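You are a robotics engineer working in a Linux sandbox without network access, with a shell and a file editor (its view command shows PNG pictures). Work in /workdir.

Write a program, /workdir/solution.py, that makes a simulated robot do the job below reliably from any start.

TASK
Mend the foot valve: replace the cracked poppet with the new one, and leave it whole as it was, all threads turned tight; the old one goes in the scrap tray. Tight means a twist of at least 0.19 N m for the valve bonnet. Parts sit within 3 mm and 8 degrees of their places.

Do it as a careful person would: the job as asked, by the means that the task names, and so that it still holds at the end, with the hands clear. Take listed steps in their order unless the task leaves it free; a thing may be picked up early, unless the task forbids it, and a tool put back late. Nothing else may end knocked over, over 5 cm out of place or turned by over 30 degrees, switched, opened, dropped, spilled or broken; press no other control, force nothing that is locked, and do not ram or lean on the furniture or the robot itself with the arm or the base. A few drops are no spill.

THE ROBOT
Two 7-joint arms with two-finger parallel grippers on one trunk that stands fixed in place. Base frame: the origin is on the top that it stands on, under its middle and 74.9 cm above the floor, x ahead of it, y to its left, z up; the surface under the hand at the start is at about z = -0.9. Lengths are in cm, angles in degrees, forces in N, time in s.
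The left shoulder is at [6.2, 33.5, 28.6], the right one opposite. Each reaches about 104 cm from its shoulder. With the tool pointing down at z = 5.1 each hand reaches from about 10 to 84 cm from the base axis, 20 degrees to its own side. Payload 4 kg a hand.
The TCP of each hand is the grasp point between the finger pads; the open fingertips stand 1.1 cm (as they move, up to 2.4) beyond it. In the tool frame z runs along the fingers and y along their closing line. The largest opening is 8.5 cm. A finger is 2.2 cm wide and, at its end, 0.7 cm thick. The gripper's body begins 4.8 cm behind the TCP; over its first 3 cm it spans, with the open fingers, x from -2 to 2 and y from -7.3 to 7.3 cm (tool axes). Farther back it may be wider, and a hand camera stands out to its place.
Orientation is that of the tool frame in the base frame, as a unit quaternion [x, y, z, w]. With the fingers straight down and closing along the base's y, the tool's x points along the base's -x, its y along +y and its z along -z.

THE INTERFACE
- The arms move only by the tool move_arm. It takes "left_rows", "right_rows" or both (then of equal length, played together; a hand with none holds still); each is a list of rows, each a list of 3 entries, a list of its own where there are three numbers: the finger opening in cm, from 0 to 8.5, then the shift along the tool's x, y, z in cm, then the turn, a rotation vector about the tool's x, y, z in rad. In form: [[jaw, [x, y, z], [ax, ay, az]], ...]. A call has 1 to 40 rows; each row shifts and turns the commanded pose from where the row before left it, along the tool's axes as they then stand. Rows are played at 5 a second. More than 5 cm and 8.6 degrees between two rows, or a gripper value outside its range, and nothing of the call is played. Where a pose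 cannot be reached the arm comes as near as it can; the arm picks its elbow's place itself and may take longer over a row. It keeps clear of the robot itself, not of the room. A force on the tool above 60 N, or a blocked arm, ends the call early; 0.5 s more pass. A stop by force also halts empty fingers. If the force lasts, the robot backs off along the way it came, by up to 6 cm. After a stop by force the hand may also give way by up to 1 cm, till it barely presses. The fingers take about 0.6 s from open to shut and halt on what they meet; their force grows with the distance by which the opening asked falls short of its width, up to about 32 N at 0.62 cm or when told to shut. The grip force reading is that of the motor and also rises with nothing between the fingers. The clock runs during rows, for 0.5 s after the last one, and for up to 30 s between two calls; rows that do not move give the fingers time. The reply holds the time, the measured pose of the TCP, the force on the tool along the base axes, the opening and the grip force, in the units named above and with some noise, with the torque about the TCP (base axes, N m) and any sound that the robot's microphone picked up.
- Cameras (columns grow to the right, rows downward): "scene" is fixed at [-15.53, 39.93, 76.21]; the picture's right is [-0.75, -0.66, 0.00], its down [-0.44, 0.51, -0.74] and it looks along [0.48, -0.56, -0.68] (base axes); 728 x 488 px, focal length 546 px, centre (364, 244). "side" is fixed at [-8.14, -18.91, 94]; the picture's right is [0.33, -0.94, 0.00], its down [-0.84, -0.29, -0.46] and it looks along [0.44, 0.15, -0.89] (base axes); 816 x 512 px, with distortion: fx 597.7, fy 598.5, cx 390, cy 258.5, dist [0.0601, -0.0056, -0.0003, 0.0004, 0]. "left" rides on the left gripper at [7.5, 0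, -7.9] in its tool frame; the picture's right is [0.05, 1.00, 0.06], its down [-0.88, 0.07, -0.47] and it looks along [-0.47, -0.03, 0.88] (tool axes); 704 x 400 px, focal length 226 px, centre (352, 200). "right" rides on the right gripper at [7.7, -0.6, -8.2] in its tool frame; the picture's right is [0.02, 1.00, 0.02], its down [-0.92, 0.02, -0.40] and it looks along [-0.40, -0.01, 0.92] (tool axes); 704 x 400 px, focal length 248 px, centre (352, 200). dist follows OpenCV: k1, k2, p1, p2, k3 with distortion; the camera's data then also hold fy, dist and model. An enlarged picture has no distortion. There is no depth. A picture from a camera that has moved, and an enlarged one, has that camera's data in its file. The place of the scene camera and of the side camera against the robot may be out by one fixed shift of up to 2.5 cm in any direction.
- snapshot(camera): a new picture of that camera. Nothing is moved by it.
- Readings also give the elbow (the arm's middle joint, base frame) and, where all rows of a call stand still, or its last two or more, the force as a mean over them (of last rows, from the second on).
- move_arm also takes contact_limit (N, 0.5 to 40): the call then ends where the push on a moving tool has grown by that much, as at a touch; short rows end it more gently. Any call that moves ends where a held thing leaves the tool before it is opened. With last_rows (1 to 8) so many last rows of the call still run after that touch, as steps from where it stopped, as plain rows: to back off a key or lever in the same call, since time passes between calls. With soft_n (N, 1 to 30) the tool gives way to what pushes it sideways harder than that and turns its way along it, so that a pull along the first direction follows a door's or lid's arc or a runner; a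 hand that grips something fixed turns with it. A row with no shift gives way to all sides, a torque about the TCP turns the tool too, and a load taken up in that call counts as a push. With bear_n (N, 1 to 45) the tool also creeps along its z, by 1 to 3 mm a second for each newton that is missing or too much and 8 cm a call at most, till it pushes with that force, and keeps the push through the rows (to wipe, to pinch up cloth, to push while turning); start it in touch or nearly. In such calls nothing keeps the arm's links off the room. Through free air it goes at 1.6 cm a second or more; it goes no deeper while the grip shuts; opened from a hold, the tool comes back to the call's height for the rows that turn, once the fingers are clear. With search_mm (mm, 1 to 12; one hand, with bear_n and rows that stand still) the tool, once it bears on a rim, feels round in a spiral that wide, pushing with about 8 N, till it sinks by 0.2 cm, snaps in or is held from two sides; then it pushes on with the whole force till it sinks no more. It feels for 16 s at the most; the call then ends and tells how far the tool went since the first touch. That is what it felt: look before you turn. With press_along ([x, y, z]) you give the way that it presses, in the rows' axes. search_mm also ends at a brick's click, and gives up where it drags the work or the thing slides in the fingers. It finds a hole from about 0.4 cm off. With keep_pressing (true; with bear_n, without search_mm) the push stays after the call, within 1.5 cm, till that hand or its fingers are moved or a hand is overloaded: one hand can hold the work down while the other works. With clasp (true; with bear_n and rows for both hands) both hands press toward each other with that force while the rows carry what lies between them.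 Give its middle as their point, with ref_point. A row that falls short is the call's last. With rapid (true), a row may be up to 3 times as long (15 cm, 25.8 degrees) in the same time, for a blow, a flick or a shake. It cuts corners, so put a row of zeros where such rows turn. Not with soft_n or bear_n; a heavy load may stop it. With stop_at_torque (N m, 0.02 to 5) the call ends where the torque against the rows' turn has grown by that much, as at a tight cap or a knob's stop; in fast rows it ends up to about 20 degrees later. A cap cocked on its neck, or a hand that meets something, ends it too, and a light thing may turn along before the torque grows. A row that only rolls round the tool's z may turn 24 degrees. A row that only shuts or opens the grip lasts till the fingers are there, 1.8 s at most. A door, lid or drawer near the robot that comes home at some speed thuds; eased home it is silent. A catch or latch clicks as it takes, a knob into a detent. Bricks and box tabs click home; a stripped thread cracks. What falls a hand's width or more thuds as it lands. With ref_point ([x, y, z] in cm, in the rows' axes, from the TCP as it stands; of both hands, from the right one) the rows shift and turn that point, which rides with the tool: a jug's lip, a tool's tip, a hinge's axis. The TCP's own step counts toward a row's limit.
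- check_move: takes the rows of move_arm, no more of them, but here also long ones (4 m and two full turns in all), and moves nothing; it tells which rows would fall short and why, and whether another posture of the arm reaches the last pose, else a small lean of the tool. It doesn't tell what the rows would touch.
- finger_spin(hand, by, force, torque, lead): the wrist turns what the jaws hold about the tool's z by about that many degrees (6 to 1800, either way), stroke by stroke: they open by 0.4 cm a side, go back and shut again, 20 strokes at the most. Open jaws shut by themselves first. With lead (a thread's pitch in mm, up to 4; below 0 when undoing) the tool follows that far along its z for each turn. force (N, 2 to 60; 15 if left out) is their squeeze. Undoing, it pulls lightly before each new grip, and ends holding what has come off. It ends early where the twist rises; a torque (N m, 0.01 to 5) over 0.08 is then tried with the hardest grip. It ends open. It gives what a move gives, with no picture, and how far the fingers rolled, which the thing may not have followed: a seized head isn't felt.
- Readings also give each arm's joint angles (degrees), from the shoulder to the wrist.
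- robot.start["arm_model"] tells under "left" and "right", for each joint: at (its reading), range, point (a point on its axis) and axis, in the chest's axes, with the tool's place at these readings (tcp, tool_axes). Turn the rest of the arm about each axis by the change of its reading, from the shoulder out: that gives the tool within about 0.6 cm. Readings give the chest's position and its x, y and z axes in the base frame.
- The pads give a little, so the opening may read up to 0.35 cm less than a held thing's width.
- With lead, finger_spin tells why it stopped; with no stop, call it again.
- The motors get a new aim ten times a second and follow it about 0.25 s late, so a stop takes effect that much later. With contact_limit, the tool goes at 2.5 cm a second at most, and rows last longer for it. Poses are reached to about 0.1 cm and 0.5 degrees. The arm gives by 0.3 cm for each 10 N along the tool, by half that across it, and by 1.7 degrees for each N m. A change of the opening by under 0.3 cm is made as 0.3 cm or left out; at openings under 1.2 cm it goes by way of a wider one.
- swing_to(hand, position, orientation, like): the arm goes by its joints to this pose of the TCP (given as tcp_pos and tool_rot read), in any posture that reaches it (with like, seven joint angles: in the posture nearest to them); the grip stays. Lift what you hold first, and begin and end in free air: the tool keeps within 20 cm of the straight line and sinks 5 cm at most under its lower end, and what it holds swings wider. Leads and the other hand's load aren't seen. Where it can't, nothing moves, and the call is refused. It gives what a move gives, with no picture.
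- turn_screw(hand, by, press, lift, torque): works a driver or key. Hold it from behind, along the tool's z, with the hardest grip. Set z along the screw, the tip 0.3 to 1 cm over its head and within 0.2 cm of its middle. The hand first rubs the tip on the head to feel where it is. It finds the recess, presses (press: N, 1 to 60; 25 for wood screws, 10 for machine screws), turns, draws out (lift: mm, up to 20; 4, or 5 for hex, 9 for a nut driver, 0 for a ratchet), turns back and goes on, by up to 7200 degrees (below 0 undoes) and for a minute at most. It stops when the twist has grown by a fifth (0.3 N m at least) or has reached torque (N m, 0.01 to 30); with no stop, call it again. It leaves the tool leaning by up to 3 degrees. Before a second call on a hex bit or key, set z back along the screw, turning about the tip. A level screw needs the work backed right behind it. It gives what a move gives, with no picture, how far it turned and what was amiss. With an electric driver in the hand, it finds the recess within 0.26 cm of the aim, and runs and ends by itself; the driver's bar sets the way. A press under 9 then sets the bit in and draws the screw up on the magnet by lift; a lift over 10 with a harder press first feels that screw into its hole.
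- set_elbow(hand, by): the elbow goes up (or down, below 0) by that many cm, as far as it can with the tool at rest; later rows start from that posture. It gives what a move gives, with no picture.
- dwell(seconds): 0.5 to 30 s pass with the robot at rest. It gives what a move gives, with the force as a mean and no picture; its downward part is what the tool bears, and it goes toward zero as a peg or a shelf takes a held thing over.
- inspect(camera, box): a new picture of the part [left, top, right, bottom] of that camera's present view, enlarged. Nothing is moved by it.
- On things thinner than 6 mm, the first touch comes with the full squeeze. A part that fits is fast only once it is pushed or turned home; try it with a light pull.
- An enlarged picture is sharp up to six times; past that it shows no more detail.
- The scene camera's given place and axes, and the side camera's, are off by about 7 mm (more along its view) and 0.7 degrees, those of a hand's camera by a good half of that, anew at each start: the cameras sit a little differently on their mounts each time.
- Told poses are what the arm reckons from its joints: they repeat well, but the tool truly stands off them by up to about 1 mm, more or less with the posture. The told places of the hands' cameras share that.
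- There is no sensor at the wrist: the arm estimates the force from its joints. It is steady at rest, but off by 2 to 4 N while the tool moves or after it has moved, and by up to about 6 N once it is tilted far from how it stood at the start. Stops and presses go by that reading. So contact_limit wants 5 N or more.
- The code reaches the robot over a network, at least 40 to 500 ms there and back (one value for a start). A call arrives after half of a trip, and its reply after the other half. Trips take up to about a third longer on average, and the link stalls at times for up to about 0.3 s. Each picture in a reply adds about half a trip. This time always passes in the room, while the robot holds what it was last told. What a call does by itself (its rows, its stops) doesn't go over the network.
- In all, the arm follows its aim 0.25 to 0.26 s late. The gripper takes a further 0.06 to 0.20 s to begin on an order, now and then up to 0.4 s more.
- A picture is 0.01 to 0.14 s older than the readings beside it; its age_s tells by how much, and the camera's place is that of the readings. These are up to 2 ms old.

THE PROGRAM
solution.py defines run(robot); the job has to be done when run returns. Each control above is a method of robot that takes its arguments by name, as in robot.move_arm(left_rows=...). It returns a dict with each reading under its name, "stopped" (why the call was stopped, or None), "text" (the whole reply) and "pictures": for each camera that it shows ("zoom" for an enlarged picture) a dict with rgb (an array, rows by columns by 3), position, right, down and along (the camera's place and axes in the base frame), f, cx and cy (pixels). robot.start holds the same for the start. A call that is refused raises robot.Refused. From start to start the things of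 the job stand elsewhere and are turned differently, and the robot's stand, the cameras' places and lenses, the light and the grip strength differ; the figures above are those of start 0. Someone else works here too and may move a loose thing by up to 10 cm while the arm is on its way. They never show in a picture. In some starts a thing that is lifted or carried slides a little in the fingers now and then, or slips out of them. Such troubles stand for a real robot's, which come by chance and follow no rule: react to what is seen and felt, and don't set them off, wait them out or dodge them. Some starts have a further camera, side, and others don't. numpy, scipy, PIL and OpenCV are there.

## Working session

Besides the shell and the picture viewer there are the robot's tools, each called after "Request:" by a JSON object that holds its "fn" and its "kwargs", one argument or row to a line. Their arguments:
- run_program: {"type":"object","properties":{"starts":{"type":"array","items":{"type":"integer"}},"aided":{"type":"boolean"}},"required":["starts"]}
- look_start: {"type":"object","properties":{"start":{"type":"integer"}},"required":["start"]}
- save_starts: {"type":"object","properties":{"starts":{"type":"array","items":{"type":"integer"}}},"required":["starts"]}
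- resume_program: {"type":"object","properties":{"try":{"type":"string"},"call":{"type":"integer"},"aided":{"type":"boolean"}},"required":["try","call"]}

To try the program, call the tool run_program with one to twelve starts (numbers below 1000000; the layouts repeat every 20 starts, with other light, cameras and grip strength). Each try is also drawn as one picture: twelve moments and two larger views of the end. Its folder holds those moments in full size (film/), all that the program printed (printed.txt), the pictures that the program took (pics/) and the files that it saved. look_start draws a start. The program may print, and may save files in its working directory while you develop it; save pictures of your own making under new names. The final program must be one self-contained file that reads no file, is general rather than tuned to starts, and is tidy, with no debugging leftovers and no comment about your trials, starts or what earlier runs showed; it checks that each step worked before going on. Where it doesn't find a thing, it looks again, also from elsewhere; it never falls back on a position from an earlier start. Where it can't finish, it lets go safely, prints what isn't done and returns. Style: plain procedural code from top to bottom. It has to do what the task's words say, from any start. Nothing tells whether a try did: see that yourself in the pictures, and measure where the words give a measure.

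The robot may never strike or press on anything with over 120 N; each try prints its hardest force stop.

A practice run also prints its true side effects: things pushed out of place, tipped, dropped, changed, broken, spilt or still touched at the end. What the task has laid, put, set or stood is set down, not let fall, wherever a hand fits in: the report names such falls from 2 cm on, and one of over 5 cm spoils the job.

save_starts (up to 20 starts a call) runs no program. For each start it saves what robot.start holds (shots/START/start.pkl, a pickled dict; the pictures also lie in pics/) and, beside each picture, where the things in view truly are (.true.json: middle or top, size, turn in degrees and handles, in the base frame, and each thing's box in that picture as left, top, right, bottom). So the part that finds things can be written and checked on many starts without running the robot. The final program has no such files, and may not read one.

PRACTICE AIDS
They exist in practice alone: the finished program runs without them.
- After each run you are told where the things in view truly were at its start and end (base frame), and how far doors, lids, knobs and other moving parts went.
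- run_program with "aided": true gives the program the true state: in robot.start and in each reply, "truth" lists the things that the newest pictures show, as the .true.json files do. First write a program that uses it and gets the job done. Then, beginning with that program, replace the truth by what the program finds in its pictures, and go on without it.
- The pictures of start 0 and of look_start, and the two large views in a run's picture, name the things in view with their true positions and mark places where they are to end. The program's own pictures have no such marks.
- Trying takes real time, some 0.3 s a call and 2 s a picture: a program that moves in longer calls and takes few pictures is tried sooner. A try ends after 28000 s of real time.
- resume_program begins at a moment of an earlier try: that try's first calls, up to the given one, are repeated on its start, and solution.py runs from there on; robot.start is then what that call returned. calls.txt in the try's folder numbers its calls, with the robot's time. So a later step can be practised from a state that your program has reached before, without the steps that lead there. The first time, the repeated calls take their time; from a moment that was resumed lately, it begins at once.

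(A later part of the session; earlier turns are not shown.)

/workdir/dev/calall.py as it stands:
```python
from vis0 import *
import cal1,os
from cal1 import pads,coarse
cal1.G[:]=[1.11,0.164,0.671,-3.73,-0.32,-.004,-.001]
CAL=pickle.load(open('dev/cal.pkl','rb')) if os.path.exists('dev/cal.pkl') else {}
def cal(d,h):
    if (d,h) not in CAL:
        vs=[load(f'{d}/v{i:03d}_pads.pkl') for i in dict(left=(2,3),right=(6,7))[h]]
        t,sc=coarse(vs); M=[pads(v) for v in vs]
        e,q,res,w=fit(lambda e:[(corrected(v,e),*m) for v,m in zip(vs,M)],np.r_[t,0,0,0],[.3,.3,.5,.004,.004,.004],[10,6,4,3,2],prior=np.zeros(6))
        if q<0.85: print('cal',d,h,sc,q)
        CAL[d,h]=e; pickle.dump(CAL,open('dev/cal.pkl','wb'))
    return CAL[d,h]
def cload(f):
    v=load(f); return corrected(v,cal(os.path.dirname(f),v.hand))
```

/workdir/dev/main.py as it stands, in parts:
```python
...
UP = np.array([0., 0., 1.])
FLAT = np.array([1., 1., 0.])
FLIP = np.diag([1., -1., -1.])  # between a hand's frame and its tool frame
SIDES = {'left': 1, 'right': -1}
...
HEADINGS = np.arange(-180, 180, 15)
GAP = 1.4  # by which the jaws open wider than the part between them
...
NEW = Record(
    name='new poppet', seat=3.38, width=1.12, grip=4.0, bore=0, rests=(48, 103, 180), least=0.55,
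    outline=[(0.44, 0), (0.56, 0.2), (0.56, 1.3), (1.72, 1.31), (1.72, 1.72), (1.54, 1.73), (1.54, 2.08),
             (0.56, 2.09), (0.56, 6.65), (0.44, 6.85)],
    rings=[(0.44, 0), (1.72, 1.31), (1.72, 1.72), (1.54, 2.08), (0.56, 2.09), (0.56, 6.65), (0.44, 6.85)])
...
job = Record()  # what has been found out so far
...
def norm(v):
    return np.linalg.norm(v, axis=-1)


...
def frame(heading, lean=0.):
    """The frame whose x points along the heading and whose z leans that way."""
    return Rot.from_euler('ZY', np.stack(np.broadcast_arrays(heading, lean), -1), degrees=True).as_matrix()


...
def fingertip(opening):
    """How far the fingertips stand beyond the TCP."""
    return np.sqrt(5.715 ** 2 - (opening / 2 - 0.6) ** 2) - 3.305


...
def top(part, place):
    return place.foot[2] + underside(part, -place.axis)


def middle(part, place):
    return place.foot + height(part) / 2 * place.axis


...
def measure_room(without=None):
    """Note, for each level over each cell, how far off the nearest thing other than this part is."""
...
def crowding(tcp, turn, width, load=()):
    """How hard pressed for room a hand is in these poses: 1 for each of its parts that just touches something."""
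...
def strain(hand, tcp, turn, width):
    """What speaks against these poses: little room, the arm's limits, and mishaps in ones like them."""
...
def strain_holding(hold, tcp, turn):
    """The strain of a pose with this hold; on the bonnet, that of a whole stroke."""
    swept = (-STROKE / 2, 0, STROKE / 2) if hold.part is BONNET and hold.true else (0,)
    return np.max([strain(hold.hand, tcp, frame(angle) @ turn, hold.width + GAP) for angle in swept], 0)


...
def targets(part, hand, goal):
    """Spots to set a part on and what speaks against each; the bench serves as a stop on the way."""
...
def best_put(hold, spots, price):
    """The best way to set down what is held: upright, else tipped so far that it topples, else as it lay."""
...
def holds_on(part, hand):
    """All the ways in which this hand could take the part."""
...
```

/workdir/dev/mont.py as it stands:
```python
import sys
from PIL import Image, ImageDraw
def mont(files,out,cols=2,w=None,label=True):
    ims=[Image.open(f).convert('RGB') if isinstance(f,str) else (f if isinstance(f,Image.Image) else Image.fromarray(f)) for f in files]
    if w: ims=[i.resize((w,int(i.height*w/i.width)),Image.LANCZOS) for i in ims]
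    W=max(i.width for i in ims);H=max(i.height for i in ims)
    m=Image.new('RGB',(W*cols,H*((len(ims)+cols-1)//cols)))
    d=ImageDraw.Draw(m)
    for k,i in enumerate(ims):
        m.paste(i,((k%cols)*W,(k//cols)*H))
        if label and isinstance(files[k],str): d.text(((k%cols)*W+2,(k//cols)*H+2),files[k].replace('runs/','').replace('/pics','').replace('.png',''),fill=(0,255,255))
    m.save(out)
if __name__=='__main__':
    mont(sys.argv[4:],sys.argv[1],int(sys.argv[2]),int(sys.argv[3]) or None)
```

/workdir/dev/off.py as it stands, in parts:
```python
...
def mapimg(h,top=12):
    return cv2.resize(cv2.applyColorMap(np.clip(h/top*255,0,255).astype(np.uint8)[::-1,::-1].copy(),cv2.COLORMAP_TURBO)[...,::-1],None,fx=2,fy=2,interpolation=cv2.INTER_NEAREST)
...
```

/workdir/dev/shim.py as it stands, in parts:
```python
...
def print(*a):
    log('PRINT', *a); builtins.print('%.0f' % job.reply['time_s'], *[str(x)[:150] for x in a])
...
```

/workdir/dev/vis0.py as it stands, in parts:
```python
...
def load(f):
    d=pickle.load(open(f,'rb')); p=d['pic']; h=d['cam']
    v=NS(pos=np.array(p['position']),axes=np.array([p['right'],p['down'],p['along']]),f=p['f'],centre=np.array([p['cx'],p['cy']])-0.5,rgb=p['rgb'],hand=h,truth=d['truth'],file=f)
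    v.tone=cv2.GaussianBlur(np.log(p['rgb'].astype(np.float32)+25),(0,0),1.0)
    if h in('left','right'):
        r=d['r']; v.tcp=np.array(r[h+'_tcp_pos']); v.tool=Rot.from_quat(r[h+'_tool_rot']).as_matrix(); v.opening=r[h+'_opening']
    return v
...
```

```bash
cd /workdir && cat dev/shim.py dev/build.sh dev/sum.sh dev/off.py dev/ed.py; cat /tmp/t2.py
```

```text
# ======== DEV SHIM ========
import builtins, pickle, time, functools, traceback
np.set_printoptions(precision=2, suppress=True, linewidth=200)
DEV = dict(n=0, depth=0, truth=[], tag='', rgb=None)
def log(*a):
    with open('log.txt', 'a') as f: builtins.print('%6.1f' % job.reply['time_s'], ' ' * DEV['depth'], *a, file=f)
def print(*a):
    log('PRINT', *a); builtins.print('%.0f' % job.reply['time_s'], *[str(x)[:150] for x in a])
def short(x):
    if isinstance(x, Record):
        d = vars(x)
        if 'outline' in d: return x.name
        if 'tone' in d: return 'view'
        if 'slant' in d: return f'hold({x.hand} h{x.heading:.0f} l{x.hand_lean:.0f} s{x.slant:.0f} tcp{x.tcp} foot{x.foot})'
        return '{' + ' '.join(f'{k}={short(v)}' for k, v in d.items()) + '}'
    if isinstance(x, np.ndarray):
        if x.shape == (3, 3): return 'h%.0f/l%.0f' % (heading_of(x), -np.degrees(np.arcsin(np.clip(x[2, 0], -1, 1))))
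        return str(x) if x.size < 8 else 'array'
    if isinstance(x, (list, tuple)): return '[' + ', '.join(short(v) for v in x[:4]) + ']'
    if isinstance(x, (float, np.floating)): return '%.2f' % x
    return getattr(x, '__name__', str(x))
def traced(name, enter=False, extra=None):
    f = globals()[name]
    @functools.wraps(f)
    def g(*a, **k):
        if enter: log('>', name, *map(short, a)); DEV['depth'] += 1; tag, DEV['tag'] = DEV['tag'], name
        t = time.process_time()
        try: r = f(*a, **k)
        finally:
            if enter: DEV['depth'] -= 1; DEV['tag'] = tag
        if r is not None or not enter: log('=', name, *([] if enter else map(short, a)), '->', short(r), 'cpu %.1f' % (time.process_time() - t), extra(r, *a) if extra else '')
        return r
    globals()[name] = g
TN = {'bonnet': 'valve bonnet', 'spring': 'valve spring', 'spacer': 'spring spacer'}
def terr(part, place):
    for x in DEV['truth']:
        if x['name'] == TN.get(part.name, part.name) and 'centre' in x:
            return 'TRUTH %s tilt %s' % (x['centre'], x.get('tilt')) + (' ERR %s' % (middle(part, place) - x['centre']) if place else '')
    return ''
for _n in 'pick_up put_down hunt unscrew tighten touch_bench close_views check_camera check_scrap lower back_off hands_clear'.split(): traced(_n, True)
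traced('map_bench', True, lambda r, *a: f'valve {job.valve} {short(BONNET.place)} tray {BENCH[job.tray].mean(0) if r else None}')
traced('measure_valve', True, lambda r: f'valve {job.valve} size {job.size:.3f} ' + terr(BONNET, BONNET.place))
traced('best_hold', extra=lambda h, *a: 'strain %.1f' % strain_holding(h, h.tcp, h.turn))
traced('locate', extra=lambda r, h, p, *a: terr(p, r)); traced('best_fit', extra=lambda r, v, p, *a: terr(p, r)); traced('mount_error'); traced('is_it')
_refine = refine
def refine(views, part, place, *a):
    r = _refine(views, part, place, *a)
    if len(a) < 2 and a != (0,): log('refine', part.name, len(views), short(r), 'moved', r.foot - place.foot)
    return r
_look = look
def look(hand, point=None, half=None):
    v = _look(hand, point, half); DEV['n'] += 1
    d = {k: x for k, x in vars(v).items() if k not in ('tone', 'fields')}
    d.update(png=cv2.imencode('.png', DEV['rgb'])[1], truth=DEV['truth'], cam=hand, state=dict(size=job.size, bench=job.bench, valve=job.valve.copy()))
    name = 'w%03d_%s.pkl' % (DEV['n'], DEV['tag']); pickle.dump(d, open(name, 'wb')); log('look', name, short(point))
    return v
class Proxy:
    def __init__(s, robot): s.robot = robot; s.start = robot.start; s.Refused = robot.Refused
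    def __getattr__(s, name):
        def call(**k):
            try: r = getattr(s.robot, name)(**k)
            except s.Refused as e: log('REFUSED', name, str(e)[:300]); raise
            h = k.get('hand') or ('left' if 'left_rows' in k else 'right')
            text = [l for l in r['text'].split('\n') if not l.startswith(('left_', 'right_', 'chest', 'time_s'))]
            if name in ('snapshot', 'inspect'):
                DEV['truth'] = r.get('truth') or []; DEV['rgb'] = r['pictures'][k['camera'] if name == 'snapshot' else 'zoom']['rgb']
            elif name == 'check_move':
                if 'every row' not in r['text']: log('CHECK', r['text'][:330].replace('\n', ' '))
            else:
                R = Rot.from_quat(r[h + '_tool_rot']).as_matrix() @ FLIP
                log('.', name[:4], h[0], len(k.get(h + '_rows', [])), k.get('contact_limit', ''), r[h + '_tcp_pos'], short(R), 'F', r[h + '_contact_force'], 'Mz', r[h + '_moment'][2], 'o', r[h + '_opening'], 'j', [int(x) for x in r[h + '_joint angles']], 'ez', int(r[h + '_elbow'][2]), *[t.replace("the force on the tool changed by as much as was asked; the commanded pose now lies on the row's line, as far along as the tool got", 'TOUCH') for t in text])
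            return r
        return call
_run = run
def run(robot):
    try: (globals().get('scenario') or _run)(Proxy(robot))
    except Exception: builtins.print(traceback.format_exc()[-900:])
    pickle.dump({k: v for k, v in vars(job).items() if k in ('size', 'bench', 'valve', 'clutter', 'fixed', 'tray', 'heights')}, open('job.pkl', 'wb'))
#!/bin/bash
# build.sh [extra files]: dev build with logging
cd /workdir && cat dev/main.py dev/shim.py "$@" > solution.py && python -c "import solution" && rm -rf __pycache__ && echo built
#!/bin/bash
# condensed log
grep -E "best_hold|> lower|locate|PRINT|> hunt|best_fit \[view, view\]|measure_valve ->|CHECK|REFUSED|refine bonnet 2|mount_error" $1/log.txt | sed -E 's/\{foot=[^}]*\} (1.20 )?->/->/; s/axis=\[ ?-?0\. +-?0\. +1\.\]//g; s/cpu [0-9.]+//; s/ foot\[[^]]*\]//; s/> lower hold\([^)]*\)/put/; s/place=.*//; s/ +/ /g' | cut -c1-${2:-190}
import sys,os,glob,pickle,time
sys.path.insert(0,'/workdir/dev')
from mont import mont
import calall
exec(open('/workdir/dev/main.py').read())
for _p in PARTS: _p.pieces=edge_pieces(_p); _p.place=None
job.shoulder={'left':np.array([6,33,28.58]),'right':np.array([6,-33,28.58])}
def mk(rgb,**k):
    return Record(rgb=rgb,tone=cv2.GaussianBlur(np.log(rgb.astype(np.float32)+25),(0,0),0.8),fields={},**k)
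def raw(f):
    v=calall.load(f)
    return mk(v.rgb,pos=v.pos,axes=v.axes,f=v.f,centre=v.centre,tcp=v.tcp,turn=v.tool@FLIP,opening=v.opening,truth=v.truth,file=f,cam=v.hand)
CAL2=pickle.load(open('dev/cal2.pkl','rb')) if os.path.exists('dev/cal2.pkl') else {}
def cal2(d,h):
    if (d,h) not in CAL2:
        CAL2[d,h]=mount_error([raw(f'{d}/v{i:03d}_pads.pkl') for i in dict(left=(2,3),right=(6,7))[h]]); pickle.dump(CAL2,open('dev/cal2.pkl','wb'))
    return CAL2[d,h]
def old(f):
    v=raw(f); v.pos=v.pos+cal2(os.path.dirname(f),v.cam)[0]@v.axes; return v
def new(f):
    d=pickle.load(open(f,'rb')); rgb=cv2.imdecode(d.pop('png'),1); return mk(rgb,file=f,**d)
NAMES={'bonnet':'valve bonnet','stem guide':'stem guide','spring':'valve spring','spacer':'spring spacer','new poppet':'new poppet','cracked poppet':'cracked poppet'}
def tr(v,name):
    for x in v.truth:
        if x['name']==NAMES.get(name,name) and 'centre' in x: return x
_T={}
def setup(d):
    if d not in _T:
        T={}
        for f in sorted(glob.glob(d+'/v0*_over.pkl')+glob.glob(d+'/v0*_neck.pkl')):
            for x in pickle.load(open(f,'rb'))['truth']:
                if 'centre' in x: T[x['name']]=x
        _T[d]=T
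    T=_T[d]; b=T['valve bonnet']; z0=T['leaflet']['foot_top_z'][0]
    job.size=(b['foot_top_z'][1]-z0+b['size'][2])/(14.36+9.7); job.bench=z0; job.valve=np.r_[b['centre'][:2],z0]
    return T
def draw(v,part,pl,scale=1,col=(0,255,0),im=None):
    if im is None: im=cv2.resize(v.rgb,None,fx=scale,fy=scale,interpolation=cv2.INTER_CUBIC)
    P=part_edges(v,part,pl,160)[0]
    for u in (project(v,P)+.5)*scale-.5:
        cv2.circle(im,(int(u[0]*16),int(u[1]*16)),16,col,-1,cv2.LINE_AA,4)
    return im
def mapimg(h,top=12):
    return cv2.resize(cv2.applyColorMap(np.clip(h/top*255,0,255).astype(np.uint8)[::-1,::-1].copy(),cv2.COLORMAP_TURBO)[...,::-1],None,fx=2,fy=2,interpolation=cv2.INTER_NEAREST)
RUNS=[d for d in sorted(glob.glob('runs/00[89]_*')+glob.glob('runs/012_*')) if not d.endswith('start10')]
np.set_printoptions(precision=2,suppress=True,linewidth=200)
# usage: exec this, then rep(a,b) ..., save()
src=open('/workdir/dev/main.py').read()
def rep(a,b):
    global src
    assert src.count(a)==1,(a,src.count(a))
    src=src.replace(a,b)
def func(name,text):
    "replace a whole top-level function"
    global src
    i=src.index('\ndef '+name+'(')+1; j=src.find('\n\n\n',i); j=len(src)-1 if j<0 else j
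    src=src[:i]+text.strip('\n')+src[j:] if text.strip() else src[:i]+src[j+3:]
def save(): open('/workdir/dev/main.py','w').write(src)
exec(open('/workdir/dev/off.py').read())
q=Rot.from_matrix(frame(0)@FLIP).as_quat()
for d in RUNS:
    T=setup(d); V=[old(f) for f in sorted(glob.glob(d+'/v0*_over.pkl'))]
    vars(job).update(reply={h+k:v for h in SIDES for k,v in (('_tcp_pos',[30,0,30]),('_tool_rot',q))},hold=None,heights=None,stance=dict.fromkeys(SIDES,'working'),failed={h:[] for h in SIDES})
    overviews=lambda s:V
    true=job.valve.copy(); t=time.time()
    ok=map_bench([],[]); print(d,ok,job.valve-true,'%.2f'%BONNET.place.score,'%.1fs'%(time.time()-t),'valve',true[:2],'tray',BENCH[job.tray].mean(0)[:2].round())
    job.valve=true
    for p in PARTS: p.place=seated(p)
    n=T['new poppet']; NEW.place=Record(foot=np.r_[n['centre'][:2],n['foot_top_z'][0]],axis=UP)
    job.clutter = np.where(covered(NEW, 1) > 0, 0, job.clutter)
    out=[]
    for p,g in [(BONNET,'bench'),(GUIDE,'bench'),(SPRING,'bench'),(SPACER,'bench'),(OLD,'tray')]+[(p,'valve') for p in (NEW,SPACER,SPRING,GUIDE,BONNET)]:
        h=best_hold(p,g); s=strain_holding(h,h.tcp,h.turn); p.place=None; measure_room(); put=best_put(h,*targets(p,h.hand,g)); p.place=put.place
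        job.stance={h.hand:'working',other(h.hand):'parked'}; job.reply[h.hand+'_tool_rot']=Rot.from_matrix(put.turn@FLIP).as_quat()
        out.append(f"{p.name[:3]}:{h.hand[0]}{h.heading}/{h.hand_lean}({s:.1f})>{heading_of(put.turn):.0f}({put.cost:.1f})"+(f"@{put.place.foot[0]:.0f},{put.place.foot[1]:.0f}" if where(p)!='valve' else ''))
    print('   ',*out,'%.0fs'%(time.time()-t))
```

```bash
cd /workdir && dev/sum.sh runs/014_start10 220 | grep -n "new poppet\|put" | sed -n 1,50p
```

```text
4: 83.0 > hunt new poppet
5: 116.6 = best_fit [view, view] new poppet -> {foot=[ 7.84 -11.34 1.77] axis=[-0.77 0.6 -0.22] score=0.63} 
8: 264.6 put {cost=1.54 tcp=[ 28.5 -13.5 8.92] turn=h-90/l0 
12: 296.4 put {cost=2.75 tcp=[ 24. -23.99 2.63] turn=h-90/l0 
16: 328.8 put {cost=3.05 tcp=[31.5 13.53 2.41] turn=h-90/l0 
20: 360.4 put {cost=4.17 tcp=[19.5 -9. 2.11] turn=h-120/l0 
24: 401.0 put {cost=0.45 tcp=[27.07 27.02 6.42] turn=h15/l-0 
26: 413.7 = best_hold new poppet valve -> hold(left h-38 l0 s103 tcp[ 3.94 -8.32 2.41]) strain 2.9
27: 430.6 = locate left new poppet -> {foot=[ 7.79 -11.3 1.73] axis=[-0.77 0.59 -0.22] score=0.61} 
28: 450.8 put {cost=40.99 tcp=[31.88 -3.08 2.42] turn=h-105/l0 
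29: 462.6 = locate left new poppet -> {foot=[30.59 -7.93 1.72] axis=[ 0.26 0.94 -0.22] score=0.62} 
30: 462.6 = best_hold new poppet valve -> hold(left h-105 l-5 s98 tcp[31.94 -2.95 2.38]) strain 1.8
31: 469.0 = locate left new poppet -> {foot=[30.64 -7.92 1.74] axis=[ 0.25 0.94 -0.22] score=0.63} 
32: 486.5 put {cost=40.25 tcp=[31.93 -2.89 2.24] turn=h-105/l-5 
33: 497.3 = locate left new poppet -> {foot=[30.58 -7.92 1.74] axis=[ 0.25 0.94 -0.22] score=0.62} 
34: 497.3 = best_hold new poppet valve -> hold(left h-105 l-5 s98 tcp[31.91 -2.94 2.4 ]) strain 1.8
35: 503.8 = locate left new poppet -> {foot=[30.6 -7.93 1.78] axis=[ 0.25 0.94 -0.22] score=0.63} 
36: 522.6 put {cost=39.82 tcp=[31.93 -2.89 2.47] turn=h-105/l-5 
37: 533.5 = locate left new poppet -> {foot=[30.62 -7.91 1.74] axis=[ 0.25 0.94 -0.22] score=0.63} 
38: 533.5 = best_hold new poppet valve -> hold(left h-105 l-5 s98 tcp[31.96 -2.93 2.4 ]) strain 1.8
39: 540.0 = locate left new poppet -> {foot=[30.6 -7.9 1.76] axis=[ 0.25 0.94 -0.22] score=0.62} 
40: 556.4 put {cost=39.84 tcp=[31.94 -2.86 2.44] turn=h-105/l-5 
41: 566.3 = locate left new poppet -> {foot=[30.65 -7.86 1.73] axis=[ 0.25 0.94 -0.22] score=0.62} 
42: 566.3 = best_hold new poppet valve -> hold(left h-105 l-5 s98 tcp[31.97 -2.87 2.39]) strain 1.8
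43: 572.7 = locate left new poppet -> {foot=[30.65 -7.85 1.75] axis=[ 0.25 0.94 -0.22] score=0.62} 
44: 591.0 put {cost=40.12 tcp=[31.95 -2.81 2.28] turn=h-105/l-5 
45: 603.4 = locate left new poppet -> {foot=[30.64 -7.83 1.71] axis=[ 0.24 0.94 -0.22] score=0.62} 
46: 603.4 = best_hold new poppet valve -> hold(left h-104 l-5 s98 tcp[31.92 -2.84 2.37]) strain 1.8
47: 609.7 = locate left new poppet -> {foot=[30.64 -7.85 1.77] axis=[ 0.25 0.94 -0.22] score=0.62} 
48: 626.8 put {cost=39.79 tcp=[31.94 -2.84 2.47] turn=h-105/l-5 
49: 636.9 = locate left new poppet -> {foot=[30.61 -7.99 1.71] axis=[ 0.24 0.94 -0.22] score=0.63} 
50: 636.9 = best_hold new poppet valve -> hold(left h-104 l-5 s98 tcp[31.9 -2.99 2.37]) strain 1.8
51: 643.3 = locate left new poppet -> {foot=[30.58 -7.96 1.73] axis=[ 0.24 0.94 -0.22] score=0.61} 
52: 662.2 put {cost=39.78 tcp=[31.94 -2.88 2.48] turn=h-105/l-5 
53: 673.1 = locate left new poppet -> {foot=[30.64 -7.91 1.7 ] axis=[ 0.24 0.94 -0.22] score=0.62} 
54: 673.1 = best_hold new poppet valve -> hold(left h-104 l-5 s98 tcp[31.91 -2.91 2.36]) strain 1.8
55: 679.4 = locate left new poppet -> {foot=[30.59 -7.9 1.72] axis=[ 0.25 0.94 -0.22] score=0.62} 
56: 696.5 put {cost=39.96 tcp=[31.93 -2.9 2.38] turn=h-105/l-5 
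57: 707.4 = locate left new poppet -> {foot=[30.6 -7.97 1.73] axis=[ 0.25 0.94 -0.22] score=0.61} 
58: 707.4 = best_hold new poppet valve -> hold(left h-105 l-5 s98 tcp[31.93 -2.99 2.39]) strain 1.7
59: 713.8 = locate left new poppet -> {foot=[30.58 -7.96 1.75] axis=[ 0.25 0.94 -0.22] score=0.62} 
60: 731.8 put {cost=39.75 tcp=[31.95 -2.81 2.5 ] turn=h-105/l-5 
61: 742.2 = locate left new poppet -> {foot=[30.64 -7.98 1.74] axis=[ 0.25 0.94 -0.22] score=0.62} 
62: 742.2 = best_hold new poppet valve -> hold(left h-105 l-5 s98 tcp[31.94 -2.99 2.41]) strain 1.7
63: 748.5 = locate left new poppet -> {foot=[30.63 -7.95 1.75] axis=[ 0.24 0.94 -0.22] score=0.62} 
64: 765.0 put {cost=39.93 tcp=[31.96 -2.79 2.39] turn=h-105/l-5 
65: 775.0 = locate left new poppet -> {foot=[30.6 -7.92 1.73] axis=[ 0.25 0.94 -0.22] score=0.63} 
66: 775.0 = best_hold new poppet valve -> hold(left h-105 l-5 s98 tcp[31.94 -2.94 2.39]) strain 1.8
67: 781.3 = locate left new poppet -> {foot=[30.65 -7.92 1.75] axis=[ 0.25 0.94 -0.22] score=0.62} 
68: 797.5 put {cost=40.01 tcp=[31.94 -2.85 2.34] turn=h-105/l-5 
```

```bash
cd /workdir && sed -n '/> hunt/,$p' runs/014_start14/log.txt | cut -c1-260 | head -60
```

```text
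  84.3  > hunt new poppet
  84.3   . move l 18  [30.01, 48.03, 39.99] h-0/l-0 F [0.2, 1.5, -2.3] Mz -0.01 o 6.05 j [32, -10, 53, 94, 8, 91, 20] ez 70 left joints allow a turn about the tool's z of: [210.0, -200.0]
  90.2   . move r 12  [25.88, -13.96, 37.99] h0/l-0 F [-0.1, -0.2, 0.2] Mz -0.12 o 8.53 j [40, -5, -2, 98, 0, 87, -43] ez 70 right joints allow a turn about the tool's z of: [130.0, -220.0]
  93.3   look w015_hunt.pkl [22.37 -3.78 -0.68]
  93.3   look w016_hunt.pkl [23.12 -1.28  3.59]
  93.3   = best_fit [view] new poppet {foot=[23.12 -1.28  7.07] axis=[ 0.  0. -1.] score=0.66} -> {foot=[23.04 -1.18  7.09] axis=[-0.01 -0.02 -1.  ] score=0.62} cpu 0.3 TRUTH [12.4, -26.7, 2.7] tilt 0 ERR [10.59 25.44  0.92]
  93.3   = is_it view new poppet {foot=[23.04 -1.18  7.09] axis=[-0.01 -0.02 -1.  ] score=0.62} -> False cpu 0.0 
  93.3   look w017_hunt.pkl [20.37  1.47  1.43]
  93.3   = best_fit [view] new poppet {foot=[22.64 -1.05  2.21] axis=[-0.65  0.72 -0.22] score=0.47} -> {foot=[22.08 -0.54  3.96] axis=[-0.04  0.13 -0.99] score=0.62} cpu 0.3 TRUTH [12.4, -26.7, 2.7] tilt 0 ERR [ 9.56 26.63 -2.18]
  93.3   = is_it view new poppet {foot=[22.08 -0.54  3.96] axis=[-0.04  0.13 -0.99] score=0.62} -> False cpu 0.0 
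  93.3   look w018_hunt.pkl [22.62  0.97  2.85]
  93.3   = best_fit [view] new poppet {foot=[20.89 -0.95  0.52] axis=[0.5  0.55 0.67] score=0.35} -> {foot=[22.93 -1.12  6.71] axis=[-0.01  0.02 -1.  ] score=0.61} cpu 0.3 TRUTH [12.4, -26.7, 2.7] tilt 0 ERR [10.51 25.66  0.53]
  93.3   = is_it view new poppet {foot=[22.93 -1.12  6.71] axis=[-0.01  0.02 -1.  ] score=0.61} -> False cpu 0.0 
  93.3   look w019_hunt.pkl [ 4.37 -3.78 -0.68]
  93.3   look w020_hunt.pkl [0.37 5.22 0.63]
  93.3   = best_fit [view] new poppet {foot=[0.73 8.59 1.41] axis=[-0.1  -0.97 -0.22] score=0.44} -> {foot=[-2.6   7.03 -1.79] axis=[ 0.45 -0.61  0.65] score=0.27} cpu 0.3 TRUTH [12.4, -26.7, 2.7] tilt 0 ERR [-13.45  31.61  -2.22]
  93.3   = is_it view new poppet {foot=[-2.6   7.03 -1.79] axis=[ 0.45 -0.61  0.65] score=0.27} -> False cpu 0.0 
  93.3   look w021_hunt.pkl [-0.38  7.72  0.63]
  93.3   = best_fit [view] new poppet {foot=[-0.73  4.35  1.41] axis=[ 0.1   0.97 -0.22] score=0.34} -> {foot=[-0.19  3.96  1.77] axis=[-0.12  0.96 -0.25] score=0.27} cpu 0.3 TRUTH [12.4, -26.7, 2.7] tilt 0 ERR [-13.01  34.    -1.81]
  93.3   = is_it view new poppet {foot=[-0.19  3.96  1.77] axis=[-0.12  0.96 -0.25] score=0.27} -> False cpu 0.0 
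  93.3   look w022_hunt.pkl [ 1.62 -3.28  2.05]
  93.3   = best_fit [view] new poppet {foot=[ 0.33 -5.52 -0.28] axis=[0.37 0.64 0.67] score=0.34} -> {foot=[ 0.5  -5.07 -0.56] axis=[0.48 0.55 0.68] score=0.22} cpu 0.3 TRUTH [12.4, -26.7, 2.7] tilt 0 ERR [-10.22  23.53  -0.89]
  93.3   = is_it view new poppet {foot=[ 0.5  -5.07 -0.56] axis=[0.48 0.55 0.68] score=0.22} -> False cpu 0.0 
  93.3   look w023_hunt.pkl [40.37 -3.78 -0.68]
  93.3   look w024_hunt.pkl [ 22.37 -33.78  -0.68]
  93.3   look w025_hunt.pkl [ 14.87 -25.53   2.79]
  93.3   = best_fit [view] new poppet {foot=[ 14.87 -25.53   6.27] axis=[ 0.  0. -1.] score=0.35} -> {foot=[ 13.49 -26.8   -0.59] axis=[-0.04  0.09  1.  ] score=0.32} cpu 0.3 TRUTH [12.4, -26.7, 2.7] tilt 0 ERR [0.95 0.2  0.17]
  93.3   = is_it view new poppet {foot=[ 13.49 -26.8   -0.59] axis=[-0.04  0.09  1.  ] score=0.32} -> False cpu 0.0 
  93.3   look w026_hunt.pkl [ 13.37 -26.78   2.05]
  93.3   = best_fit [view] new poppet {foot=[ 10.79 -26.78  -0.28] axis=[0.74 0.   0.67] score=0.33} -> {foot=[ 12.02 -26.95  -1.13] axis=[-0.01 -0.    1.  ] score=0.84} cpu 0.3 TRUTH [12.4, -26.7, 2.7] tilt 0 ERR [-0.4  -0.25 -0.36]
  93.3   = is_it view new poppet {foot=[ 12.02 -26.95  -1.13] axis=[-0.01 -0.    1.  ] score=0.84} -> True cpu 0.0 
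  93.3   > close_views new poppet {foot=[ 12.02 -26.95  -1.13] axis=[-0.01 -0.    1.  ] score=0.84}
  93.3   = close_views -> [] cpu 0.1 
  93.3   look w027_hunt.pkl [ 23.12 -20.03   0.63]
  93.3   = best_fit [view] new poppet {foot=[ 22.77 -23.4    1.41] axis=[ 0.1   0.97 -0.22] score=0.31} -> {foot=[ 22.52 -21.72  -1.76] axis=[0.02 0.69 0.73] score=0.27} cpu 0.3 TRUTH [12.4, -26.7, 2.7] tilt 0 ERR [10.18  7.36 -1.93]
  93.3   = is_it view new poppet {foot=[ 22.52 -21.72  -1.76] axis=[0.02 0.69 0.73] score=0.27} -> False cpu 0.0 
  93.3   look w028_hunt.pkl [  4.37 -33.78  -0.68]
  93.3   look w029_hunt.pkl [ -4.63 -36.78   0.63]
  93.3   = best_fit [view] new poppet {foot=[ -3.58 -33.56   1.41] axis=[-0.3  -0.93 -0.22] score=0.40} -> {foot=[ -4.52 -34.45   1.41] axis=[ 0.49 -0.84 -0.22] score=0.00} cpu 0.1 TRUTH [12.4, -26.7, 2.7] tilt 0 ERR [-15.23 -10.68  -2.07]
  93.3   = is_it view new poppet {foot=[ -4.52 -34.45   1.41] axis=[ 0.49 -0.84 -0.22] score=0.00} -> False cpu 0.0 
  93.3   look w030_hunt.pkl [ -4.38 -41.53   2.05]
  93.3   = best_fit [view] new poppet {foot=[ -1.85 -41.    -0.28] axis=[-0.73 -0.15  0.67] score=0.39} -> {foot=[ -6.18 -43.33  -1.43] axis=[0. 0. 1.] score=0.00} cpu 0.1 TRUTH [12.4, -26.7, 2.7] tilt 0 ERR [-18.58 -16.63  -0.65]
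  93.3   = is_it view new poppet {foot=[ -6.18 -43.33  -1.43] axis=[0. 0. 1.] score=0.00} -> False cpu 0.0 
  93.3   look w031_hunt.pkl [ 12.62 -28.78   2.05]
  93.3   = best_fit [view] new poppet {foot=[ 10.53 -27.26  -0.28] axis=[ 0.6  -0.44  0.67] score=0.34} -> {foot=[ 12.01 -26.97  -1.17] axis=[-0.01 -0.    1.  ] score=0.83} cpu 0.3 TRUTH [12.4, -26.7, 2.7] tilt 0 ERR [-0.41 -0.27 -0.39]
  93.3   = is_it view new poppet {foot=[ 12.01 -26.97  -1.17] axis=[-0.01 -0.    1.  ] score=0.83} -> True cpu 0.0 
  93.3   > close_views new poppet {foot=[ 12.01 -26.97  -1.17] axis=[-0.01 -0.    1.  ] score=0.83}
  93.3   = close_views -> [] cpu 0.1 
  93.3   look w032_hunt.pkl [ 40.37 -33.78  -0.68]
  93.3   look w033_hunt.pkl [ 42.62 -21.53   0.63]
  93.3   = best_fit [view] new poppet {foot=[ 42.27 -24.9    1.41] axis=[ 0.1   0.97 -0.22] score=0.28} -> {foot=[ 43.   -25.17   0.76] axis=[ 0.24  0.96 -0.16] score=0.31} cpu 0.3 TRUTH [12.4, -26.7, 2.7] tilt 0 ERR [31.45  4.85 -2.49]
  93.3   = is_it view new poppet {foot=[ 43.   -25.17   0.76] axis=[ 0.24  0.96 -0.16] score=0.31} -> False cpu 0.0 
  93.3   . move r 8  [44.09, -8.13, 41.89] h0/l0 F [-2.5, 0.9, 0.0] Mz -0.13 o 8.53 j [37, 20, 6, 61, -2, 98, -31] ez 68 right joints allow a turn about the tool's z of: [150.0, -220.0]
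 119.7   look w034_hunt.pkl [22.37 -3.78 -0.68]
 119.7   look w035_hunt.pkl [18.37 -2.53  2.79]
 119.7   = best_fit [view] new poppet {foot=[18.37 -2.53  6.27] axis=[ 0.  0. -1.] score=0.60} -> {foot=[17.86 -2.48  5.94] axis=[ 0.11 -0.01 -0.99] score=0.58} cpu 0.3 TRUTH [12.4, -26.7, 2.7] tilt 0 ERR [ 5.82 24.2  -0.21]
 119.7   = is_it view new poppet {foot=[17.86 -2.48  5.94] axis=[ 0.11 -0.01 -0.99] score=0.58} -> False cpu 0.0 
 119.7   look w036_hunt.pkl [13.62 -1.28  0.63]
 119.7   = best_fit [view] new poppet {foot=[16.72 -2.66  1.41] axis=[-0.89  0.4  -0.22] score=0.58} -> {foot=[16.84 -2.25  1.16] axis=[-0.98  0.04 -0.21] score=0.58} cpu 0.3 TRUTH [12.4, -26.7, 2.7] tilt 0 ERR [ 1.04 24.59 -2.28]
 119.7   = is_it view new poppet {foot=[16.84 -2.25  1.16] axis=[-0.98  0.04 -0.21] score=0.58} -> False cpu 0.0 
```

```bash
cd /workdir && cat > /tmp/t3.py <<'EOF'
exec(open('/workdir/dev/off.py').read())
def loadjob(d):
    q=Rot.from_matrix(frame(0)@FLIP).as_quat()
    vars(job).update(pickle.load(open(d+'/job.pkl','rb')))
    vars(job).update(reply={h+k:v for h in SIDES for k,v in (('_tcp_pos',[30,0,30]),('_tool_rot',q))},hold=None,heights=None,stance=dict.fromkeys(SIDES,'working'),failed={h:[] for h in SIDES})
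loadjob('runs/014_start10')
print(job.bench,job.size,job.valve)
NEW.place=Record(foot=np.array([30.65,-7.92,1.75]),axis=np.array([0.25,0.94,-0.22])/norm(np.array([0.25,0.94,-0.22])))
measure_room(NEW)
for hand in SIDES:
    spots=targets(NEW,hand,'valve')
    for h in holds_on(NEW,hand):
        p=best_put(h,*spots)
        print(hand,'h%.0f l%.0f s%.0f'%(h.heading,h.hand_lean,h.slant),h.tcp,'take %.1f crowd %.1f'%(strain_holding(h,h.tcp,h.turn),crowding(h.tcp,h.turn,h.width+GAP)),'put %.1f'%p.cost,p.place.axis,p.place.foot)
loadjob('runs/014_start14')
NEW.place=None
measure_room()
part=NEW; place=Record(foot=np.array([12.02,-26.95,-1.13]),axis=UP)
tips = middle(part, place) * FLAT + (top(part, place) + 3) * UP
for lean in (0,-20,20,-35,35):
    turns=frame(HEADINGS,lean); tcps=tips+fingertip(6)*turns[...,2]
    for hand in SIDES: print(lean,hand,strain(hand,tcps,turns,6).round(0))
    print('crowd',crowding(tcps,turns,6).round(0))
EOF
python /tmp/t3.py
```

```text
-0.41701718692604484 1.0300000000000002 [21.5   3.51 -0.42]
left h75 l-5 s-108 [31.86 -3.36  2.51] take 3.7 crowd 1.9 put 38.7 [ 0.49  0.84 -0.22] [ 23.78 -13.48   1.7 ]
left h75 l0 s-103 [31.92 -3.14  2.47] take 4.3 crowd 2.7 put 38.6 [ 0.49  0.84 -0.22] [ 23.78 -13.48   1.7 ]
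left h75 l5 s-98 [31.98 -2.93  2.43] take 5.5 crowd 4.0 put 38.6 [ 0.25  0.94 -0.22] [ 27.61 -15.32   1.7 ]
left h75 l10 s-93 [32.03 -2.72  2.39] take 11.9 crowd 10.6 put 38.7 [ 0.25  0.94 -0.22] [ 27.61 -16.82   1.7 ]
left h75 l15 s-88 [32.08 -2.53  2.42] take 15.5 crowd 14.3 put 38.6 [ 0.25  0.94 -0.22] [ 27.61 -16.82   1.7 ]
left h75 l20 s-83 [32.14 -2.34  2.45] take 29.4 crowd 28.3 put 38.7 [ 0.25  0.94 -0.22] [ 27.61 -18.32   1.7 ]
left h75 l25 s-78 [32.18 -2.16  2.46] take 32.7 crowd 31.8 put 38.7 [ 0.25  0.94 -0.22] [30.61 10.18  1.7 ]
left h75 l30 s-73 [32.23 -1.99  2.45] take 68.1 crowd 67.3 put 38.9 [ 0.25  0.94 -0.22] [30.61 10.18  1.7 ]
left h75 l35 s-68 [32.27 -1.84  2.42] take 72.3 crowd 71.7 put 38.8 [-0.94  0.25 -0.22] [ 33.32 -11.39   1.7 ]
left h75 l40 s-63 [32.3  -1.71  2.36] take 76.1 crowd 75.5 put 28.2 [0. 0. 1.] [31.5  -9.   -0.42]
left h75 l45 s-58 [32.33 -1.59  2.29] take 92.2 crowd 91.7 put 28.1 [0. 0. 1.] [31.5  -9.   -0.42]
left h75 l50 s-53 [32.36 -1.49  2.2 ] take 96.1 crowd 95.6 put 27.9 [0. 0. 1.] [ 30.   -10.5   -0.42]
left h75 l55 s-48 [32.38 -1.41  2.09] take 88.8 crowd 88.4 put 27.8 [0. 0. 1.] [ 30.   -12.    -0.42]
left h75 l60 s-43 [32.4  -1.36  1.97] take 143.3 crowd 143.0 put 27.7 [0. 0. 1.] [ 30.   -12.    -0.42]
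left h75 l65 s-38 [32.41 -1.32  1.83] take 434.5 crowd 434.2 put 27.7 [0. 0. 1.] [ 30.   -12.    -0.42]
left h-105 l-65 s38 [32.41 -1.32  1.83] take 62.7 crowd 62.2 put 26.7 [ 0. -0.  1.] [ 30.   -10.5   -0.42]
left h-105 l-60 s43 [32.4  -1.36  1.97] take 50.2 crowd 49.8 put 26.9 [ 0. -0.  1.] [31.5  -9.   -0.42]
left h-105 l-55 s48 [32.38 -1.41  2.09] take 28.4 crowd 28.0 put 27.0 [ 0. -0.  1.] [31.5  -9.   -0.42]
left h-105 l-50 s53 [32.36 -1.49  2.2 ] take 41.1 crowd 40.8 put 27.4 [ 0. -0.  1.] [31.5  -9.   -0.42]
left h-105 l-45 s58 [32.33 -1.59  2.29] take 37.6 crowd 37.3 put 27.6 [ 0. -0.  1.] [33.   -3.   -0.42]
left h-105 l-40 s63 [32.3  -1.71  2.36] take 21.8 crowd 21.5 put 28.1 [ 0. -0.  1.] [33.   -1.5  -0.42]
left h-105 l-35 s68 [32.27 -1.84  2.42] take 18.2 crowd 18.1 put 36.5 [ 0.25  0.94 -0.22] [ 27.61 -15.32   1.7 ]
left h-105 l-30 s73 [32.23 -1.99  2.45] take 13.9 crowd 13.7 put 36.5 [ 0.25  0.94 -0.22] [ 27.61 -15.32   1.7 ]
left h-105 l-25 s78 [32.18 -2.16  2.46] take 6.7 crowd 6.5 put 36.5 [ 0.25  0.94 -0.22] [ 27.61 -15.32   1.7 ]
left h-105 l-20 s83 [32.14 -2.34  2.45] take 3.2 crowd 3.1 put 36.6 [ 0.25  0.94 -0.22] [ 27.61 -15.32   1.7 ]
left h-105 l-15 s88 [32.08 -2.53  2.42] take 2.5 crowd 2.4 put 36.7 [ 0.25  0.94 -0.22] [ 27.61 -15.32   1.7 ]
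left h-105 l-10 s93 [32.03 -2.72  2.39] take 2.2 crowd 2.1 put 36.7 [ 0.25  0.94 -0.22] [ 27.61 -15.32   1.7 ]
left h-105 l-5 s98 [31.98 -2.93  2.43] take 1.6 crowd 1.6 put 36.7 [ 0.25  0.94 -0.22] [ 27.61 -15.32   1.7 ]
left h-105 l0 s103 [31.92 -3.14  2.47] take 1.4 crowd 1.4 put 36.6 [ 0.25  0.94 -0.22] [ 27.61 -15.32   1.7 ]
left h-105 l5 s108 [31.86 -3.36  2.51] take 1.3 crowd 1.3 put 36.6 [ 0.25  0.94 -0.22] [ 27.61 -15.32   1.7 ]
right h75 l-5 s-108 [31.86 -3.36  2.51] take 1.9 crowd 1.9 put 39.0 [-0.69  0.69 -0.22] [ 32.43 -14.43   1.7 ]
right h75 l0 s-103 [31.92 -3.14  2.47] take 2.7 crowd 2.7 put 39.0 [-0.69  0.69 -0.22] [ 32.43 -14.43   1.7 ]
right h75 l5 s-98 [31.98 -2.93  2.43] take 4.0 crowd 4.0 put 38.9 [-0.69  0.69 -0.22] [ 32.43 -14.43   1.7 ]
right h75 l10 s-93 [32.03 -2.72  2.39] take 10.6 crowd 10.6 put 38.9 [-0.69  0.69 -0.22] [ 32.43 -14.43   1.7 ]
right h75 l15 s-88 [32.08 -2.53  2.42] take 14.3 crowd 14.3 put 38.8 [-0.69  0.69 -0.22] [ 32.43 -14.43   1.7 ]
right h75 l20 s-83 [32.14 -2.34  2.45] take 28.3 crowd 28.3 put 38.7 [-0.69  0.69 -0.22] [ 32.43 -14.43   1.7 ]
right h75 l25 s-78 [32.18 -2.16  2.46] take 31.8 crowd 31.8 put 38.7 [-0.84  0.49 -0.22] [ 32.98 -13.72   1.7 ]
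right h75 l30 s-73 [32.23 -1.99  2.45] take 67.3 crowd 67.3 put 38.8 [-0.84  0.49 -0.22] [ 31.48 -13.72   1.7 ]
right h75 l35 s-68 [32.27 -1.84  2.42] take 71.7 crowd 71.7 put 38.9 [-0.84  0.49 -0.22] [ 32.98 -15.22   1.7 ]
right h75 l40 s-63 [32.3  -1.71  2.36] take 75.5 crowd 75.5 put 28.4 [0. 0. 1.] [31.5  13.5  -0.42]
right h75 l45 s-58 [32.33 -1.59  2.29] take 91.7 crowd 91.7 put 28.4 [0. 0. 1.] [31.5  13.5  -0.42]
right h75 l50 s-53 [32.36 -1.49  2.2 ] take 95.7 crowd 95.6 put 28.0 [0. 0. 1.] [31.5  13.5  -0.42]
right h75 l55 s-48 [32.38 -1.41  2.09] take 88.4 crowd 88.4 put 27.6 [0. 0. 1.] [31.5  13.5  -0.42]
right h75 l60 s-43 [32.4  -1.36  1.97] take 143.1 crowd 143.0 put 27.2 [0. 0. 1.] [31.5  13.5  -0.42]
right h75 l65 s-38 [32.41 -1.32  1.83] take 434.6 crowd 434.2 put 27.1 [0. 0. 1.] [31.5  13.5  -0.42]
right h-105 l-65 s38 [32.41 -1.32  1.83] take 66.9 crowd 62.2 put 27.9 [ 0. -0.  1.] [ 24.   -10.5   -0.42]
right h-105 l-60 s43 [32.4  -1.36  1.97] take 54.2 crowd 49.8 put 28.0 [0. 0. 1.] [ 28.5  -12.    -0.42]
right h-105 l-55 s48 [32.38 -1.41  2.09] take 32.3 crowd 28.0 put 28.3 [0. 0. 1.] [ 30.   -13.5   -0.42]
right h-105 l-50 s53 [32.36 -1.49  2.2 ] take 45.0 crowd 40.8 put 28.3 [ 0. -0.  1.] [31.5  13.5  -0.42]
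right h-105 l-45 s58 [32.33 -1.59  2.29] take 41.4 crowd 37.3 put 28.5 [ 0. -0.  1.] [31.5  13.5  -0.42]
right h-105 l-40 s63 [32.3  -1.71  2.36] take 25.6 crowd 21.5 put 29.5 [0. 0. 1.] [31.5  12.   -0.42]
right h-105 l-35 s68 [32.27 -1.84  2.42] take 22.0 crowd 18.1 put 39.0 [-0.94  0.25 -0.22] [34.82 -9.89  1.7 ]
right h-105 l-30 s73 [32.23 -1.99  2.45] take 17.6 crowd 13.7 put 38.9 [-0.94  0.25 -0.22] [34.82 -9.89  1.7 ]
right h-105 l-25 s78 [32.18 -2.16  2.46] take 10.4 crowd 6.5 put 38.8 [-0.94  0.25 -0.22] [34.82 -9.89  1.7 ]
right h-105 l-20 s83 [32.14 -2.34  2.45] take 6.8 crowd 3.1 put 38.8 [-0.94  0.25 -0.22] [34.82 -9.89  1.7 ]
right h-105 l-15 s88 [32.08 -2.53  2.42] take 6.0 crowd 2.4 put 38.8 [-0.94  0.25 -0.22] [34.82 -9.89  1.7 ]
right h-105 l-10 s93 [32.03 -2.72  2.39] take 5.6 crowd 2.1 put 38.9 [-0.84  0.49 -0.22] [ 32.98 -13.72   1.7 ]
right h-105 l-5 s98 [31.98 -2.93  2.43] take 4.9 crowd 1.6 put 38.8 [-0.84  0.49 -0.22] [ 32.98 -13.72   1.7 ]
right h-105 l0 s103 [31.92 -3.14  2.47] take 4.6 crowd 1.4 put 38.7 [-0.84  0.49 -0.22] [ 31.48 -13.72   1.7 ]
right h-105 l5 s108 [31.86 -3.36  2.51] take 4.3 crowd 1.3 put 38.8 [-0.84  0.49 -0.22] [ 31.48 -13.72   1.7 ]
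0 left [323. 277. 318. 317. 319. 278. 322. 217. 167. 148. 148. 148. 144.  96.  88.  87.  89. 101. 149. 152. 151. 151. 169. 220.]
0 right [9380. 9335. 9379. 9379. 9379. 9337. 9380. 9274. 9224. 9205. 9204. 9204. 9200. 9151. 9143. 9142. 9143. 9153. 9200. 9204. 9204. 9205. 9225. 9277.]
crowd [322. 276. 318. 317. 319. 278. 322. 217. 167. 148. 148. 147. 144.  95.  87.  86.  87.  97. 144. 147. 148. 148. 168. 219.]
-20 left [ 117.  113.  115.  107.  114.  112.  116.   99.  126.  129.  124.  471. 2099. 2095. 2080. 2058. 2109. 2170. 2214.  632.  194.  155.  134.  100.]
-20 right [   227.    179.    165.    153.    163.    179.    226.    322.    665.   1626.   4642.  14402.  42453. 101001. 184234. 229210. 185712. 102459.  43224.  14752.   4746.   1656.    676.    324.]
crowd [ 116.  112.  115.  107.  114.  112.  116.   99.  126.  129.  124.  470. 2099. 2094. 2077. 2047. 2076. 2094. 2099.  524.  129.  129.  127.   98.]
20 left [2161. 2270. 2273. 2284. 2300. 2342. 2270.  624.  169.   95.   71.   33.    7.    3.    1.    2.    3.    6.   12.   37.   67.   74.  110.  469.]
20 right [ 42513. 101175. 184426. 229433. 185904. 102633.  43285.  14747.   4722.   1596.    612.    255.    114.     65.     45.     40.     45.     64.    113.    252.    601.   1566.   4625.  14398.]
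crowd [2161. 2270. 2271. 2276. 2270. 2270. 2161.  521.  108.   72.   65.   31.    6.    2.    1.    0.    1.    2.    7.   32.   64.   72.  109.  469.]
-35 left [   32.     8.     3.     2.     2.     8.    30.    63.    92.   120.   129.   182.   954.  2211.  2283.  2546.  4049.  9127. 14145. 12281.  5482.  1296.   222.    72.]
-35 right [   37.    14.     8.     8.     8.    14.    36.    72.   114.   196.   468.  1817.  8427. 29938. 71461. 99137. 72314. 30545.  8634.  1867.   478.   198.   108.    72.]
crowd [  30.    8.    2.    2.    2.    8.   30.   63.   92.  120.  129.  182.  953. 2209. 2264. 2307. 2264. 2209.  953.  182.  129.  120.   86.   62.]
35 left [  831.  2179.  2381.  2638.  4148.  9093. 14018. 12203.  5419.  1237.   166.    16.     4.     1.     1.     1.     2.     4.     8.    13.    40.    65.    71.   110.]
35 right [ 8301. 29903. 71556. 99226. 72411. 30511.  8508.  1791.   416.   138.    49.    13.     6.     2.     1.     1.     1.     2.     5.    14.    55.   136.   406.  1742.]
crowd [ 831. 2178. 2364. 2402. 2366. 2178.  831.  109.   70.   64.   31.    8.    4.    1.    0.    0.    0.    1.    3.    8.   37.   64.   70.  109.]
```

```bash
cd /workdir && cat > /tmp/t4.py <<'EOF'
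exec(open('/workdir/dev/off.py').read())
ims=[]
for d in sorted(glob.glob('runs/014_*')):
    J=pickle.load(open(d+'/job.pkl','rb'))
    im=mapimg(np.maximum(J['clutter'],J['fixed']),15).copy()
    cv2.putText(im,d[5:],(5,15),0,0.5,(255,255,255))
    ims.append(im)
im=np.vstack([np.hstack(ims[i:i+2]) for i in range(0,8,2)])
cv2.imwrite('/tmp/maps.png',im[...,::-1])
EOF
python /tmp/t4.py; ls runs/014_start10 | head -5; ls runs/014_start10/film | head -20; ls runs/014_start16/*.png
```

```text
calls.txt
film
film.png
job.pkl
log.txt
00_0s.png
01_43s.png
02_80s.png
03_138s.png
04_198s.png
05_274s.png
06_384s.png
07_544s.png
08_705s.png
09_867s.png
10_1015s.png
11_1127s.png
runs/014_start16/film.png
```

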